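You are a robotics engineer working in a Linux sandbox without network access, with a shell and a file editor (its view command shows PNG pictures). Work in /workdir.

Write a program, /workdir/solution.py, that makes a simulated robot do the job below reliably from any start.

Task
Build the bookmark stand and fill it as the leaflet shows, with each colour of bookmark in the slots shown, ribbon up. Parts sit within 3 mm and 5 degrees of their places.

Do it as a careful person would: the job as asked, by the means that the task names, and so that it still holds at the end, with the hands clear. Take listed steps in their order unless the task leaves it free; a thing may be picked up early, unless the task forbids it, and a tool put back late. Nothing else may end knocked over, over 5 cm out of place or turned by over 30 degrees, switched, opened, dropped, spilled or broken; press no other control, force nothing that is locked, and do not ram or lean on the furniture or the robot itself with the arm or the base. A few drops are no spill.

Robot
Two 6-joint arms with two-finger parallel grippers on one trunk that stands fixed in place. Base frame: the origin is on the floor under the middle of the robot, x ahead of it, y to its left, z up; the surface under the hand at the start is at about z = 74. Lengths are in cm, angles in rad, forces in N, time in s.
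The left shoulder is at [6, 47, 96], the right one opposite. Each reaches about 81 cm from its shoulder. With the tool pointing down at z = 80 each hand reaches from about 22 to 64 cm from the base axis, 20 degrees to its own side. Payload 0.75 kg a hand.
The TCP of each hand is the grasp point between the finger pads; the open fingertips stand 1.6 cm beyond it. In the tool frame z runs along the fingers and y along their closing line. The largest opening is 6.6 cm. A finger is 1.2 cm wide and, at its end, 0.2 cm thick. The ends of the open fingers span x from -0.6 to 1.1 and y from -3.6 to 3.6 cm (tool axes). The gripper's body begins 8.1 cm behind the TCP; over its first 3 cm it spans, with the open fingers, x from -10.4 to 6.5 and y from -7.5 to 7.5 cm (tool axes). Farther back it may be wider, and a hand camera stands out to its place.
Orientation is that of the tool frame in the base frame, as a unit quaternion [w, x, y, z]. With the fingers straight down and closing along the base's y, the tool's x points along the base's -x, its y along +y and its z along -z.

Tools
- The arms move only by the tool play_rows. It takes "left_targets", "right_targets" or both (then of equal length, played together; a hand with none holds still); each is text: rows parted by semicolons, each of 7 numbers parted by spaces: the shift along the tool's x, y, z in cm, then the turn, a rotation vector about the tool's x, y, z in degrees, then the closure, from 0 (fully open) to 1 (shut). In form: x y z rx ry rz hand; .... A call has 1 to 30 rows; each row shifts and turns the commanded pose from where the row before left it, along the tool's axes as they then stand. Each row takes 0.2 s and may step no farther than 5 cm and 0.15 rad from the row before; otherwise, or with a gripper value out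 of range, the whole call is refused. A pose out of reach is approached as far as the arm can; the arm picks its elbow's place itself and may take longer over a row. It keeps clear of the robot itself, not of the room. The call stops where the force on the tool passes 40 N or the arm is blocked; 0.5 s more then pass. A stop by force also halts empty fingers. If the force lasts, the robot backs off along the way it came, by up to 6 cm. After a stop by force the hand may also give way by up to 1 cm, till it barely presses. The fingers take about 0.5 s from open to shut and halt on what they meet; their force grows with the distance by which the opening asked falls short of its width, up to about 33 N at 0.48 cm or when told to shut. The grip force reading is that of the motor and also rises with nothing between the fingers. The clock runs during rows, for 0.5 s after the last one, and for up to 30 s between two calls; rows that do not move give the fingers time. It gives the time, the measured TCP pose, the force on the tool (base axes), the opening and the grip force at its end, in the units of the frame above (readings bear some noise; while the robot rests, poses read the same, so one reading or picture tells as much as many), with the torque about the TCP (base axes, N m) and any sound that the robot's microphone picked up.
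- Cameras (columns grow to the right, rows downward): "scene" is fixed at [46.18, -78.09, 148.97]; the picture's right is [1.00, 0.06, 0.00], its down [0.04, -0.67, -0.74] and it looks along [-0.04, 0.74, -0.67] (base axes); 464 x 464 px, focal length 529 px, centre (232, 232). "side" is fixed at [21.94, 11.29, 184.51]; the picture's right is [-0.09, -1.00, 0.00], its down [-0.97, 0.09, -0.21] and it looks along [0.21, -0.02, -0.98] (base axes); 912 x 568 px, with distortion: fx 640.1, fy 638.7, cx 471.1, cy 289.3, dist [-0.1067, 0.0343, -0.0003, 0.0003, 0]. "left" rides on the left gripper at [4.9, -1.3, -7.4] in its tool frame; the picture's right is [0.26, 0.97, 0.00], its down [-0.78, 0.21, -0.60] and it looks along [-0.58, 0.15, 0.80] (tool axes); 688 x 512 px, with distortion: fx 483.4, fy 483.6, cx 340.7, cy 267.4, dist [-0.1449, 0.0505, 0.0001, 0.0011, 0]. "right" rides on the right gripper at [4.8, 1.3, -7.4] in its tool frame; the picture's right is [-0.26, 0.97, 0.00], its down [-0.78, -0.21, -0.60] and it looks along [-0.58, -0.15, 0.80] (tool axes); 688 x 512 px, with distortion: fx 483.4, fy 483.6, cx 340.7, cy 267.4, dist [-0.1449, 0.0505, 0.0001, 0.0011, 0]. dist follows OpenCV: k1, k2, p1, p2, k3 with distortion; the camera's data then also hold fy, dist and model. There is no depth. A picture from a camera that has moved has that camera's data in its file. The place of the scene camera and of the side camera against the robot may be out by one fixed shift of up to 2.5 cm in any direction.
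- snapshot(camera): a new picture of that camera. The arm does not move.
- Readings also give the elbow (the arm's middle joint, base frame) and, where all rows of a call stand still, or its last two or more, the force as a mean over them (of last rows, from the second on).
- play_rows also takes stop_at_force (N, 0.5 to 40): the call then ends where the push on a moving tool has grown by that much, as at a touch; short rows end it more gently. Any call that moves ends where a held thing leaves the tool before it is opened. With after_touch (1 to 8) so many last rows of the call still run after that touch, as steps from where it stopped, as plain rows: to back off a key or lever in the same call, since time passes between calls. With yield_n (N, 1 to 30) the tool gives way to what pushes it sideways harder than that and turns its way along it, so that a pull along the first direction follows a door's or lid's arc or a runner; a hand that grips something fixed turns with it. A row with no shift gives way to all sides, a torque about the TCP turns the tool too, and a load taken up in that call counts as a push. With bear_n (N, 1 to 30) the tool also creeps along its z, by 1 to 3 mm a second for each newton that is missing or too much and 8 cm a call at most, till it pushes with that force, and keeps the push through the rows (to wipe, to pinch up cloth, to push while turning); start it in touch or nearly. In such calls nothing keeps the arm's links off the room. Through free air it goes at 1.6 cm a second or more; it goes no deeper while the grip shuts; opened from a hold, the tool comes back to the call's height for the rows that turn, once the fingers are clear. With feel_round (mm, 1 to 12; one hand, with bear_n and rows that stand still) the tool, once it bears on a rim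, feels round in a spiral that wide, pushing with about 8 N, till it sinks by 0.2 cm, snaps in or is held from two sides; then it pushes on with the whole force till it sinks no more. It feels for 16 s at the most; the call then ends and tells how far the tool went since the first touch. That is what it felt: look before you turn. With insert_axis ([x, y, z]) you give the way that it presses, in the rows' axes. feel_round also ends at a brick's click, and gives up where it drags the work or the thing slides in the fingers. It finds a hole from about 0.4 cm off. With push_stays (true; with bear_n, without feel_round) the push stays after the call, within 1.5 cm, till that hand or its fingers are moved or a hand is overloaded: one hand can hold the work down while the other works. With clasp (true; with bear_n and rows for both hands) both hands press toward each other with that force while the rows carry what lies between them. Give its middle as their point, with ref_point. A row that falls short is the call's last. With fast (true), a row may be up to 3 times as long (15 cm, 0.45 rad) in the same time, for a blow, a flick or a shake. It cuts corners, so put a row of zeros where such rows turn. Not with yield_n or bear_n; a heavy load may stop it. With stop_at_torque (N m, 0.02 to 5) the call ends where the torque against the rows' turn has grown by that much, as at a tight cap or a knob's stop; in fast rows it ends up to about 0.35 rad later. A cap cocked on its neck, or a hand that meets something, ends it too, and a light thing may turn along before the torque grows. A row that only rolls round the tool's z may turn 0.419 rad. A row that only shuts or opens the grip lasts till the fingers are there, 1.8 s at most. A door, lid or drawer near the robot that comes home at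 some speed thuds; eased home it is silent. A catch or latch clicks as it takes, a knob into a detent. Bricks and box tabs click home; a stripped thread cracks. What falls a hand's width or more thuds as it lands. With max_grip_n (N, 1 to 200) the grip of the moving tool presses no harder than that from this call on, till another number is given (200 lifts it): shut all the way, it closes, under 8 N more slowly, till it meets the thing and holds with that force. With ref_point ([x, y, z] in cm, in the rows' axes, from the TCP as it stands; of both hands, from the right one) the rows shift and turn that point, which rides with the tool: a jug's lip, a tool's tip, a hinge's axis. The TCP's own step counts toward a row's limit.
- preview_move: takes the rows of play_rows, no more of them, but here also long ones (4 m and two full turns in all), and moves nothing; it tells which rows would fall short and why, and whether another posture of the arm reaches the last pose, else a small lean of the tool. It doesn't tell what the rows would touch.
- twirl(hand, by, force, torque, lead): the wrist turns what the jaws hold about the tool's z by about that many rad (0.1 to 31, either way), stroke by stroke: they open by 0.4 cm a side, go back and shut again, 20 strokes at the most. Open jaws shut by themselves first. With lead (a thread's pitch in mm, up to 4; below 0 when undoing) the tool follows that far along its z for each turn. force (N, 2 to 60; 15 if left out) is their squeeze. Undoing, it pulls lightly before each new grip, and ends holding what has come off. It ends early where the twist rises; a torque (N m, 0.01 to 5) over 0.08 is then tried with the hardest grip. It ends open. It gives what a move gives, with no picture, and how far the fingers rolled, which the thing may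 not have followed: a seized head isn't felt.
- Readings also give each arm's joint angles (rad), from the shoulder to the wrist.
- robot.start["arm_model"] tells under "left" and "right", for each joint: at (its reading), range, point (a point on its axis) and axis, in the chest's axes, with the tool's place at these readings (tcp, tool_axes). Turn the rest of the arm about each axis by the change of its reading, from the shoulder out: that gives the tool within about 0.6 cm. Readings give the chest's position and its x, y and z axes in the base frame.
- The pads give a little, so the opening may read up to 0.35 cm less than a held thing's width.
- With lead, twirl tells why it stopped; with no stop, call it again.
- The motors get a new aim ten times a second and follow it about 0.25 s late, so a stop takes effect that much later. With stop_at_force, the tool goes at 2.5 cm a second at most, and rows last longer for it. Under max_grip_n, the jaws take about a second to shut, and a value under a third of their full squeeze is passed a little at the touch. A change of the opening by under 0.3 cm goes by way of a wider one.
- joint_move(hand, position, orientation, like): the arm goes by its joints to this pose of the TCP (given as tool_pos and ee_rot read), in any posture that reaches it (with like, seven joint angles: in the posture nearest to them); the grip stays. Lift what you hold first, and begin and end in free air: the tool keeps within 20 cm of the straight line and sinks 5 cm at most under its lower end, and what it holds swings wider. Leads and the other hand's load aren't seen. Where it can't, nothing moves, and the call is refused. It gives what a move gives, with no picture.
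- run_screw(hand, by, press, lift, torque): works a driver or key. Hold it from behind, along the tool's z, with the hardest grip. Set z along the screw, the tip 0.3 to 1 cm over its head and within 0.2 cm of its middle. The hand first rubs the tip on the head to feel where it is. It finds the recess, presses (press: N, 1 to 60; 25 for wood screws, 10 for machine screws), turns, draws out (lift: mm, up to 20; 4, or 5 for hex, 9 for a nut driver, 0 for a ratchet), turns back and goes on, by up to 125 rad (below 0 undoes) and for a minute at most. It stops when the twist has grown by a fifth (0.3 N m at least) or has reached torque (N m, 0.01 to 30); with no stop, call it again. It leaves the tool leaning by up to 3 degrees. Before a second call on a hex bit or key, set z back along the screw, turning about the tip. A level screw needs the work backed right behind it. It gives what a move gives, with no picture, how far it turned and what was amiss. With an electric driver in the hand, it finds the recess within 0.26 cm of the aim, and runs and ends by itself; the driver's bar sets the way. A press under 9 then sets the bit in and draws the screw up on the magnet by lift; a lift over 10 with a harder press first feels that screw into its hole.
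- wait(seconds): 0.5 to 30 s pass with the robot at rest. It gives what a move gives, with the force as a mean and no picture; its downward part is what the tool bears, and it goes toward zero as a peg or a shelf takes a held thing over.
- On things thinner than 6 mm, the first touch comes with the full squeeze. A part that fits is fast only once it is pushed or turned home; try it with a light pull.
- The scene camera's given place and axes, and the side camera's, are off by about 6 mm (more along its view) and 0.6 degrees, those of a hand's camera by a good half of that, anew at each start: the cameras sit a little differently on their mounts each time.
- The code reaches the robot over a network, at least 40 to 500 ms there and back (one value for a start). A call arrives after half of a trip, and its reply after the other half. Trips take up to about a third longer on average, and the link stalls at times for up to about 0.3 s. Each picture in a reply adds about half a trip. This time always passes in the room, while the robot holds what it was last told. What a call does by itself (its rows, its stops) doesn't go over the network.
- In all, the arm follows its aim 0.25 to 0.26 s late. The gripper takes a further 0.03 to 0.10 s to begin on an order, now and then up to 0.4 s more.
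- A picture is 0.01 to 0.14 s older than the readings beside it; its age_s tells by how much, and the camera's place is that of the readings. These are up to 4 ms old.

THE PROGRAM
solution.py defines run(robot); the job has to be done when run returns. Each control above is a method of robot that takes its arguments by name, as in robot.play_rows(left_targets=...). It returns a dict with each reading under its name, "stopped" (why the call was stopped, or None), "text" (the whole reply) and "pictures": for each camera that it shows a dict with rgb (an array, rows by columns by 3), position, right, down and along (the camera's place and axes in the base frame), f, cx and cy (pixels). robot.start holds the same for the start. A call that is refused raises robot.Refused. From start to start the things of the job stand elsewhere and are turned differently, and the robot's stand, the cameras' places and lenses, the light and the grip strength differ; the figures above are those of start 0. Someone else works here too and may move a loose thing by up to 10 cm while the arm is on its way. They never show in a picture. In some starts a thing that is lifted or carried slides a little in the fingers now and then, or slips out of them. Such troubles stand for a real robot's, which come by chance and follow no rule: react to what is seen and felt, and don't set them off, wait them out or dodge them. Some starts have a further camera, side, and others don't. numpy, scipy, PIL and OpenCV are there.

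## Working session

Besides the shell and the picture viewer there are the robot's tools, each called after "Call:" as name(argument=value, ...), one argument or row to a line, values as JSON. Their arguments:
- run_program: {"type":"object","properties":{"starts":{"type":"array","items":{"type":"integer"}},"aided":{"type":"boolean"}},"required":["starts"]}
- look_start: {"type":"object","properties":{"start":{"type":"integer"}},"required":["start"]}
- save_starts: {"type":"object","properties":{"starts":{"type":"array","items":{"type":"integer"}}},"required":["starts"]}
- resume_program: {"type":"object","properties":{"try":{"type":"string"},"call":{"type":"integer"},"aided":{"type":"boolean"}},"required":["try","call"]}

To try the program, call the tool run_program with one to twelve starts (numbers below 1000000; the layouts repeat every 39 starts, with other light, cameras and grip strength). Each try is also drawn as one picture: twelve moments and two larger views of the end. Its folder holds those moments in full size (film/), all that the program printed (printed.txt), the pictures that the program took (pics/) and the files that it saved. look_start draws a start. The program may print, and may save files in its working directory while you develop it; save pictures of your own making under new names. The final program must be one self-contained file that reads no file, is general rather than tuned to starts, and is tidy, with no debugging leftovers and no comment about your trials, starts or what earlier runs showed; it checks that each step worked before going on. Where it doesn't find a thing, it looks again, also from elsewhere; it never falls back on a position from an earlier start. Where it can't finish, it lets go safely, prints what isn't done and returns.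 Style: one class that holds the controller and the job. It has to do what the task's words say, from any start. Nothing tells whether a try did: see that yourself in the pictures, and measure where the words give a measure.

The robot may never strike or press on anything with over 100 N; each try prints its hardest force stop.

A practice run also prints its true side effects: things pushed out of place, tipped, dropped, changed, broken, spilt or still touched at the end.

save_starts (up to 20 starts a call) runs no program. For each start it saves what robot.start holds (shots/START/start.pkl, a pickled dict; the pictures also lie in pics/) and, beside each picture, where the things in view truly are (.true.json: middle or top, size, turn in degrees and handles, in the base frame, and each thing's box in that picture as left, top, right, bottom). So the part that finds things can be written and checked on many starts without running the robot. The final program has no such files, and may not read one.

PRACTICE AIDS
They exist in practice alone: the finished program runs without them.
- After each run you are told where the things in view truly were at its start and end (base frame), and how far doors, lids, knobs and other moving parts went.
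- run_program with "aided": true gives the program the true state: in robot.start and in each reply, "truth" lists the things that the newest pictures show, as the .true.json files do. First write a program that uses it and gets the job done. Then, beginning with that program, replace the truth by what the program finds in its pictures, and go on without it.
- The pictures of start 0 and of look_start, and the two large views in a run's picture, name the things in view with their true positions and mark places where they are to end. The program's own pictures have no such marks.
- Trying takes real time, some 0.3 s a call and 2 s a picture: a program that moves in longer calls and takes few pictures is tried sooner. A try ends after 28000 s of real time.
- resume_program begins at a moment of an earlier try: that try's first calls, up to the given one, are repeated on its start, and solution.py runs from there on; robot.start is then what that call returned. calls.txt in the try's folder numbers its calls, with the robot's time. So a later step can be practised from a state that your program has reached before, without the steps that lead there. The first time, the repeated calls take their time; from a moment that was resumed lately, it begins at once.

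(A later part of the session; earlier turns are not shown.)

View /workdir/my/m.jpg

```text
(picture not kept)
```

```bash
cd /workdir && ls -la . dev runs && wc -l dev/*.py
```

```text
.:
total 56
drwxr-xr-x  8 agent agent 4096 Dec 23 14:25 .
drwxr-xr-x 22 root  root  4096 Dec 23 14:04 ..
-rw-r--r--  1 agent agent  607 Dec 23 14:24 cam.py
drwxr-xr-x  3 agent agent 4096 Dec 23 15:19 dev
-rw-r--r--  1 agent agent  739 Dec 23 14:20 mont.py
drwxr-xr-x  2 agent agent 4096 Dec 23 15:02 my
drwxr-xr-x  2 agent agent 4096 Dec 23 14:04 pics
drwxr-xr-x  7 agent agent 4096 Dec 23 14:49 runs
drwxr-xr-x 42 agent agent 4096 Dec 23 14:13 shots
-rw-r--r--  1 agent agent 4258 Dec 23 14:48 solution.py
drwxr-xr-x  3 agent agent 4096 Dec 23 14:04 start0
-rw-r--r--  1 agent agent  806 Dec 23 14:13 summ.py

dev:
total 140
drwxr-xr-x 3 agent agent  4096 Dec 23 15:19 .
drwxr-xr-x 8 agent agent  4096 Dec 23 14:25 ..
drwxr-xr-x 2 agent agent  4096 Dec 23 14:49 __pycache__
-rw-r--r-- 1 agent agent  1022 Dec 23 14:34 a1.py
-rw-r--r-- 1 agent agent  1780 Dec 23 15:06 a10.py
-rw-r--r-- 1 agent agent  2326 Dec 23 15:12 a11.py
-rw-r--r-- 1 agent agent   844 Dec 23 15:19 a12.py
-rw-r--r-- 1 agent agent  1198 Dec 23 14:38 a2.py
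-rw-r--r-- 1 agent agent   726 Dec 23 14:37 a3.py
-rw-r--r-- 1 agent agent   682 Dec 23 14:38 a4.py
-rw-r--r-- 1 agent agent  1170 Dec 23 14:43 a5.py
-rw-r--r-- 1 agent agent  1280 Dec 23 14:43 a6.py
-rw-r--r-- 1 agent agent  1056 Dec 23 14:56 a7.py
-rw-r--r-- 1 agent agent  1627 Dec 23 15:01 a8.py
-rw-r--r-- 1 agent agent   553 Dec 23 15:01 a9.py
-rw-r--r-- 1 agent agent  6072 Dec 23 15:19 arm.py
-rw-r--r-- 1 agent agent  1585 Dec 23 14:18 base0.py
-rw-r--r-- 1 agent agent 13939 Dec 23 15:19 core.py
-rw-r--r-- 1 agent agent  4258 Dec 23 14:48 exp1.py
-rw-r--r-- 1 agent agent  3730 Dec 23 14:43 geo.py
-rw-r--r-- 1 agent agent  1186 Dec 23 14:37 kin.py
-rw-r--r-- 1 agent agent  4072 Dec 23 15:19 parts.py
-rw-r--r-- 1 agent agent  4302 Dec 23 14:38 t0.py
-rw-r--r-- 1 agent agent   990 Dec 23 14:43 truth.py
-rw-r--r-- 1 agent agent  1835 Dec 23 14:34 v0.py
-rw-r--r-- 1 agent agent 14428 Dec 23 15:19 vis.py

runs:
total 28
drwxr-xr-x 7 agent agent 4096 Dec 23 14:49 .
drwxr-xr-x 8 agent agent 4096 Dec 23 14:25 ..
drwxr-xr-x 3 agent agent 4096 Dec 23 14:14 003_start2
drwxr-xr-x 4 agent agent 4096 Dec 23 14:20 004_start0
drwxr-xr-x 4 agent agent 4096 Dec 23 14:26 005_start0
drwxr-xr-x 4 agent agent 4096 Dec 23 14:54 006_start18
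drwxr-xr-x 4 agent agent 4096 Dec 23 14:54 006_start57
   14 dev/a1.py
   24 dev/a10.py
   39 dev/a11.py
   14 dev/a12.py
   22 dev/a2.py
   14 dev/a3.py
   15 dev/a4.py
   19 dev/a5.py
   19 dev/a6.py
   15 dev/a7.py
   28 dev/a8.py
    9 dev/a9.py
  114 dev/arm.py
   28 dev/base0.py
  275 dev/core.py
   56 dev/exp1.py
  102 dev/geo.py
   24 dev/kin.py
   90 dev/parts.py
   81 dev/t0.py
   11 dev/truth.py
   34 dev/v0.py
  261 dev/vis.py
 1308 total
```

```bash
cd /workdir && cat dev/geo.py dev/parts.py dev/arm.py
```

```text
"""Builds the bookmark stand and fills it, guided by the two hand cameras."""
from types import SimpleNamespace as Record

import cv2
import numpy as np
from numpy.linalg import inv, norm
from scipy.spatial.transform import Rotation


# ---------------------------------------------------------------- poses

def frame(position=(0, 0, 0), rotation=None):
    pose = np.eye(4)
    pose[:3, 3] = position
    if rotation is not None:
        pose[:3, :3] = rotation
    return pose


def turn(axis, degrees):
    return Rotation.from_euler(axis, degrees, degrees=True).as_matrix()


def flat(x, y, z, yaw=0.0):
    return frame((x, y, z), turn("z", yaw))


def yaw_of(pose):
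    return np.degrees(np.arctan2(pose[1, 0], pose[0, 0]))


def wrap(degrees, period=360.0):
    return (degrees + period / 2) % period - period / 2


def apply(pose, points):
    return np.asarray(points, float) @ pose[:3, :3].T + pose[:3, 3]


def twist(vector):
    """The pose for a shift (cm) and a rotation vector (rad)."""
    return frame(vector[:3], cv2.Rodrigues(np.array(vector[3:], float))[0])


def untwist(pose):
    return np.concatenate([pose[:3, 3], Rotation.from_matrix(pose[:3, :3]).as_rotvec()])


def skew(v):
    return np.array([[0, -v[2], v[1]], [v[2], 0, -v[0]], [-v[1], v[0], 0]])


def adjoint(pose):
    """Maps a small twist in the pose's own axes to the same motion in its parent's axes."""
    rotation = pose[:3, :3]
    return np.block([[rotation, skew(pose[:3, 3]) @ rotation], [np.zeros((3, 3)), rotation]])


def spread(x, y, z, about_x, about_y, about_z):
    """The covariance of a twist from its deviations in cm and degrees."""
    return np.diag(np.square([x, y, z, *np.radians([about_x, about_y, about_z])]))


# ---------------------------------------------------------------- shapes

def prism(outline, y0, y1):
    """Edges of an anticlockwise (x, z) outline drawn out along y: ends, face normals, convexity."""
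    points = np.array([(x, 0.0, z) for x, z in outline])
    steps = np.roll(points, -1, 0) - points
    normals = np.stack([steps[:, 2], 0 * steps[:, 1], -steps[:, 0]], 1) / norm(steps, axis=1)[:, None]
    y = np.array([0.0, 1, 0])
    edges = []
    for i, (point, step, normal) in enumerate(zip(points, steps, normals)):
        edges.append((point + y0 * y, point + step + y0 * y, normal, -y, True))
        edges.append((point + y1 * y, point + step + y1 * y, normal, y, True))
        edges.append((point + y0 * y, point + y1 * y, normal, normals[i - 1], step @ normals[i - 1] < 0))
    return edges


def block(x0, x1, y0, y1, z0, z1):
    return prism([(x0, z0), (x1, z0), (x1, z1), (x0, z1)], y0, y1)


def rim(x0, x1, y0, y1, z):
    """The edges round the mouth of a slot."""
    corners = np.array([(x0, y0, z), (x1, y0, z), (x1, y1, z), (x0, y1, z)], float)
    up = np.array([0.0, 0, 1])
    return [(a, b, up, np.cross(up, b - a) / norm(b - a), True) for a, b in zip(corners, np.roll(corners, -1, 0))]


def shape(edges, solids, colour, spacing=0.3):
    """Sample points along the edges, with boxes (x0, x1, y0, y1, z0, z1) that hide what is behind."""
    rows = []
    for a, b, first, second, convex in edges:
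        count = max(1, int(norm(b - a) / spacing))
        for part in (np.arange(count) + 0.5) / count:
            rows.append([*(a + part * (b - a)), *((b - a) / norm(b - a)), *first, *second, convex, count])
    rows = np.array(rows, float)
    solids = np.array(solids, float).reshape(-1, 3, 2)
    return Record(points=rows[:, :3], along=rows[:, 3:6], first=rows[:, 6:9], second=rows[:, 9:12],
                  convex=rows[:, 12] > 0, weight=np.clip(np.sqrt(12 / rows[:, 13]), 0.35, 1.5),
                  low=solids[..., 0], high=solids[..., 1], colour=colour)
from geo import *
#---
TABLE = 74.0
WIDEST = 6.6
FINGERTIP = np.array([0.3, 0, 1.6])
BASE_TOP = 1.4
SIDE_X = 11.2
SLOTS = (-7.65, -2.55, 2.55, 7.65)
SLOT_FLOOR = 0.4


def base_shape():
    edges = block(-12.8, 12.8, -6.5, 6.5, 0, BASE_TOP)
    solids = [(-10.86, 10.86, -6.5, 6.5, 0, BASE_TOP), (-12.8, 12.8, -6.5, -3.54, 0, BASE_TOP),
              (-12.8, 12.8, 3.54, 6.5, 0, BASE_TOP), (11.66, 12.8, -6.5, 6.5, 0, BASE_TOP),
              (-12.8, -11.66, -6.5, 6.5, 0, BASE_TOP)]
    for x in (-SIDE_X, SIDE_X):
        edges += rim(x - 0.34, x + 0.34, -3.54, 3.54, BASE_TOP - 0.13)
    return shape(edges, solids, "pine")


def side_shape():
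    def notch(middle, half, floor, top):
        return [(middle + half + 0.12, top), (middle + half, top - 0.12), (middle + half, floor),
                (middle - half, floor), (middle - half, top - 0.12), (middle - half - 0.12, top)]

    outline = [(-6.4, 0), (-3.5, 0), (-3.5, -1), (3.5, -1), (3.5, 0), (6.4, 0), (6.4, 5.3), (6.1, 5.6),
               *notch(5.4, 0.25, 4.2, 5.6), *notch(3.4, 1.25, 4.8, 5.6), (1.3, 5.6), (0.2, 2.4),
               *notch(-2.2, 1.25, 1.6, 2.4), *notch(-5.4, 0.25, 1.2, 2.4), (-6.1, 2.4), (-6.4, 2.1)]
    columns = [(-6.4, 6.4, 0, 1.2), (-3.5, 3.5, -1, 1.6), (-6.4, -5.65, 0, 2.25), (-5.15, -3.45, 0, 2.33),
               (-0.95, 6.4, 0, 2.33), (0.82, 6.4, 0, 4.2), (1.05, 5.15, 0, 4.8), (1.3, 2.15, 0, 5.53),
               (4.65, 5.15, 0, 5.53), (5.65, 6.4, 0, 5.35)]
    return shape(prism(outline, -0.3, 0.3), [(a, b, -0.3, 0.3, c, d) for a, b, c, d in columns], "ply", 0.2)


def notched(half, height, depth):
    """Edges and boxes of a cross piece with a notch for each side."""
    outline = [(-12.6, 0)]
    for x in (-SIDE_X, SIDE_X):
        outline += [(x - 0.47, 0), (x - 0.35, 0.12), (x - 0.35, depth),
                    (x + 0.35, depth), (x + 0.35, 0.12), (x + 0.47, 0)]
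    outline += [(12.6, 0), (12.6, height), (-12.6, height)]
    spans = [(-12.6, 12.6, depth), (-10.8, 10.8, 0), (11.6, 12.6, 0), (-12.6, -11.6, 0)]
    return prism(outline, -half, half), [(a, b, -half, half, z, height) for a, b, z in spans]


def rail_shape():
    edges, _ = notched(1.2, 2.2, 0.8)
    solids = notched(1.2, 2.0, 0.8)[1] + [(-12.6, 12.6, 0.33, 1.2, 0.8, 2.2), (-12.6, 12.6, -1.2, -0.33, 0.8, 2.2)]
    for x in SLOTS:
        edges += rim(x - 2.3, x + 2.3, -0.2, 0.2, 2.07)
    return shape(edges, solids, "orange")


def bookmark_shape(colour):
    edges = block(-2.25, 2.25, -0.15, 0.15, 0, 14) + block(-0.5, 0.5, -0.05, 0.05, 13.9, 15.4)
    return shape(edges, [(-2.25, 2.25, -0.15, 0.15, 0, 14), (-0.5, 0.5, -0.05, 0.05, 14, 15.4)], colour)


def blocks_shape(solids):
    return shape([edge for solid in solids for edge in block(*solid)], solids, "white", 0.4)


def rack_shape():
    clips = [(x - 1, x + 1, y + d - 0.3, y + d + 0.3, 0.8, 2.0)
             for x in (-7, 7) for y in (0.8, 5.0) for d in (-0.58, 0.58)]
    return blocks_shape([(-14, 14, -11, 11, 0, 0.8), (-12.7, 12.7, 8.3, 10.5, 0.8, 3.8)] + clips)


def holder_shape():
    return blocks_shape([(-13, 13, -7.5, 7.5, 0, 1.0)]
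                        + [(-11.8, 11.8, y - 0.8, y + 0.8, 1.0, 3.2) for y in (-4.5, 4.5)])


def finger_corners(opening, side):
    """The last 3 cm of a finger in the tool frame: four corners at its end, four farther up."""
    corners = np.array([(-0.21, 0, 1.6), (0.81, 0, 1.6), (0.81, 0.16, 1.6), (-0.21, 0.16, 1.6),
                        (-1.15, 0.25, -1.4), (1.45, 0.25, -1.4), (1.45, 1.38, -1.4), (-1.15, 1.38, -1.4)])
    return (corners + (0, opening / 2, 0)) * (1, side, 1)


def fingers_shape():
    """The outline of the open fingers as the hand's own camera sees it."""
    edges = []
    for side in (-1, 1):
        corners = finger_corners(WIDEST, side)
        inward, x, z = np.array([0.0, -side, 0]), np.array([1.0, 0, 0]), np.array([0.0, 0, 1])
        edges += [(corners[0], corners[1], inward, z, True), (corners[0], corners[4], inward, -x, True),
                  (corners[2], corners[6], x, -inward, True)]
    return shape(edges, [], "grey", 0.05)
from geo import *
#---
# ---------------------------------------------------------------- arm kinematics

DOWN = np.diag([-1.0, 1, -1])
STRETCHED = turn("y", -90) @ DOWN
JOINT_LOW = np.array([-2.9, -1.7, -1.25, -2.0, 0.2, -2.95])
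JOINT_HIGH = np.array([2.9, 1.19, 1.1, 2.0, 2.15, 2.95])


def arm_links(start, hand):
    """Shoulder and link lengths of an arm that yaws, pitches twice and ends in a roll-pitch-roll wrist."""
    model = start["arm_model"][hand]
    shoulder, elbow, wrist = np.array(model["point"])[[1, 3, 5]]
    upper = elbow - shoulder
    out = np.sign(upper[:2] @ (wrist - shoulder)[:2]) * norm(upper[:2])
    return Record(shoulder=shoulder + start["chest position"], upper=norm(upper), fore=norm(wrist - elbow),
                  hand=norm(model["tcp"] - wrist), crook=np.arctan2(out, upper[2]) - model["at"][1])


def forward(links, angles):
    """The tool's pose, its Jacobian in tool axes, and the joints' places."""
    rotation, point, axes, points = np.eye(3), links.shoulder, [], []
    upper = links.upper * np.array([np.sin(links.crook), 0, np.cos(links.crook)])
    none = np.zeros(3)
    for axis, angle, link in zip((2, 1, 1, 0, 1, 0), angles,
                                 (none, upper, (links.fore, 0, 0), none, none, (links.hand, 0, 0))):
        axes.append(rotation[:, axis])
        points.append(point)
        rotation = rotation @ cv2.Rodrigues(np.eye(3)[axis] * angle)[0]
        point = point + rotation @ link
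    rotation, axes, points = rotation @ STRETCHED, np.array(axes), np.array(points)
    jacobian = np.hstack([np.cross(axes, point - points) @ rotation, axes @ rotation]).T
    return frame(point, rotation), jacobian, points


def inverse(links, poses):
    """Joint angles (elbow up) for one pose or many; beyond reach the elbow comes out straight."""
    wrist = poses[..., :3, 3] - links.hand * poses[..., :3, 2] - links.shoulder
    bend = np.arccos(np.clip(((wrist ** 2).sum(-1) - links.upper ** 2 - links.fore ** 2)
                             / (2 * links.upper * links.fore), -1, 1))
    lean = (np.arctan2(norm(wrist[..., :2], axis=-1), wrist[..., 2])
            - np.arctan2(links.fore * np.sin(bend), links.upper + links.fore * np.cos(bend)))
    heading = np.arctan2(wrist[..., 1], wrist[..., 0])
    forearm = Rotation.from_euler("ZY", np.stack([heading, lean + bend - np.pi / 2], -1)).inv().as_matrix()
    rest = forearm @ poses[..., :3, :3] @ STRETCHED.T
    return np.stack([heading, lean - links.crook, bend + links.crook - np.pi / 2,
                     np.arctan2(rest[..., 1, 0], -rest[..., 2, 0]), np.arccos(np.clip(rest[..., 0, 0], -1, 1)),
                     np.arctan2(rest[..., 0, 1], rest[..., 0, 2])], -1)


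def joint_margin(links, poses):
    angles = inverse(links, poses)
    return np.minimum(angles - JOINT_LOW, JOINT_HIGH - angles).min(-1)


def joint_play(links, angles):
    """How far each motor's aim must lead its joint: against the arm's weight, and against friction."""
    pose, _, points = forward(links, angles)
    ahead = np.array([np.cos(angles[0]), np.sin(angles[0]), 0])
    elbow, wrist, hand = (np.array([points[2], points[3], apply(pose, (0, 0, -11))]) - links.shoulder) @ ahead
    on_shoulder, on_elbow = elbow + wrist / 2 + hand, wrist / 2 + hand - 1.5 * elbow
    sag = np.array([0, -0.22 * on_shoulder, -0.2 * on_elbow, 0, 0, 0])
    friction = np.array([4.5, max(4, 0.13 * on_shoulder), 8, 2, 2, 4.5])
    return sag / 1000, friction / 1000


def facing(yaw, tilt=0.0, lean=0.0):
    """Fingers down with the camera looking along yaw, then tipped forward and sideways."""
    return turn("z", yaw) @ turn("x", lean) @ turn("y", -tilt) @ DOWN


def between(links, first, last, parts):
    """Poses on the straight way between two, turning the way round that the wrist allows."""
    ends = []
    for pose in (first, last):
        axis = np.cross((0, 0, -1), pose[:3, 2])
        tip = axis / max(norm(axis), 1e-9) * np.arccos(np.clip(-pose[2, 2], -1, 1))
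        yaw = yaw_of(Rotation.from_rotvec(-tip).as_matrix() @ pose[:3, :3] @ DOWN)
        angles = np.degrees(inverse(links, pose))
        ends.append([*pose[:3, 3], *tip, angles[0] - angles[5] + wrap(yaw - angles[0] + angles[5])])
    mixed = np.array(ends[0]) + np.outer(parts, np.subtract(ends[1], ends[0]))
    poses = np.tile(np.eye(4), (len(mixed), 1, 1))
    poses[:, :3, 3] = mixed[:, :3]
    poses[:, :3, :3] = Rotation.from_rotvec(mixed[:, 3:6]).as_matrix() @ turn("z", mixed[:, 6:]) @ DOWN
    return poses


def separation(first, last):
    """A length for the way between two poses, a turn counted at the length of the hand."""
    step = untwist(inv(first) @ last)
    return np.hypot(norm(step[:3]), 20 * norm(step[3:]))


def hand_balls(hand, opening):
    """Balls (x, y, z, radius) that cover a gripper, in its tool frame; the first four are the fingertips."""
    finger = [(0.3, 0.25, 1.05, 0.55), (0.2, 0.55, -0.4, 0.95), (0.2, 1.0, -2.5, 1.6), (0.6, 1.3, -5.5, 2.6)]
    side = 1 if hand == "right" else -1
    return np.array([(x, sign * (opening / 2 + y), z, radius) for x, y, z, radius in finger for sign in (-1, 1)]
                    + [(0, y, -9.6, 2.5) for y in (-6, -3, 0, 3, 6)]
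                    + [(5.5, 1.4 * side, -8.2, 1.5), (3.5, side, -10, 1.5), (0, 0, -13, 3.5), (0, 0, -17, 3.5),
                       (-8.8, 0, -13.2, 3.6), (-4.5, 0, -14, 2.2)])


def arm_balls(links, poses, carried):
    """Centres (pose, ball, xyz) and radii of balls that cover an arm and what its tool carries."""
    angles = inverse(links, poses)
    heading, lean = angles[:, 0], angles[:, 1] + links.crook
    elbow = links.shoulder + links.upper * np.stack(
        [np.cos(heading) * np.sin(lean), np.sin(heading) * np.sin(lean), np.cos(lean)], 1)
    wrist = poses[:, :3, 3] - links.hand * poses[:, :3, 2]
    forearm = wrist[:, None] + np.linspace(0, 1, 6)[:, None] * (elbow - wrist)[:, None]
    tool = carried[:, :3] @ poses[:, :3, :3].transpose(0, 2, 1) + poses[:, None, :3, 3]
    return np.concatenate([tool, forearm], 1), np.append(carried[:, 3], [5.0] * 6)
```

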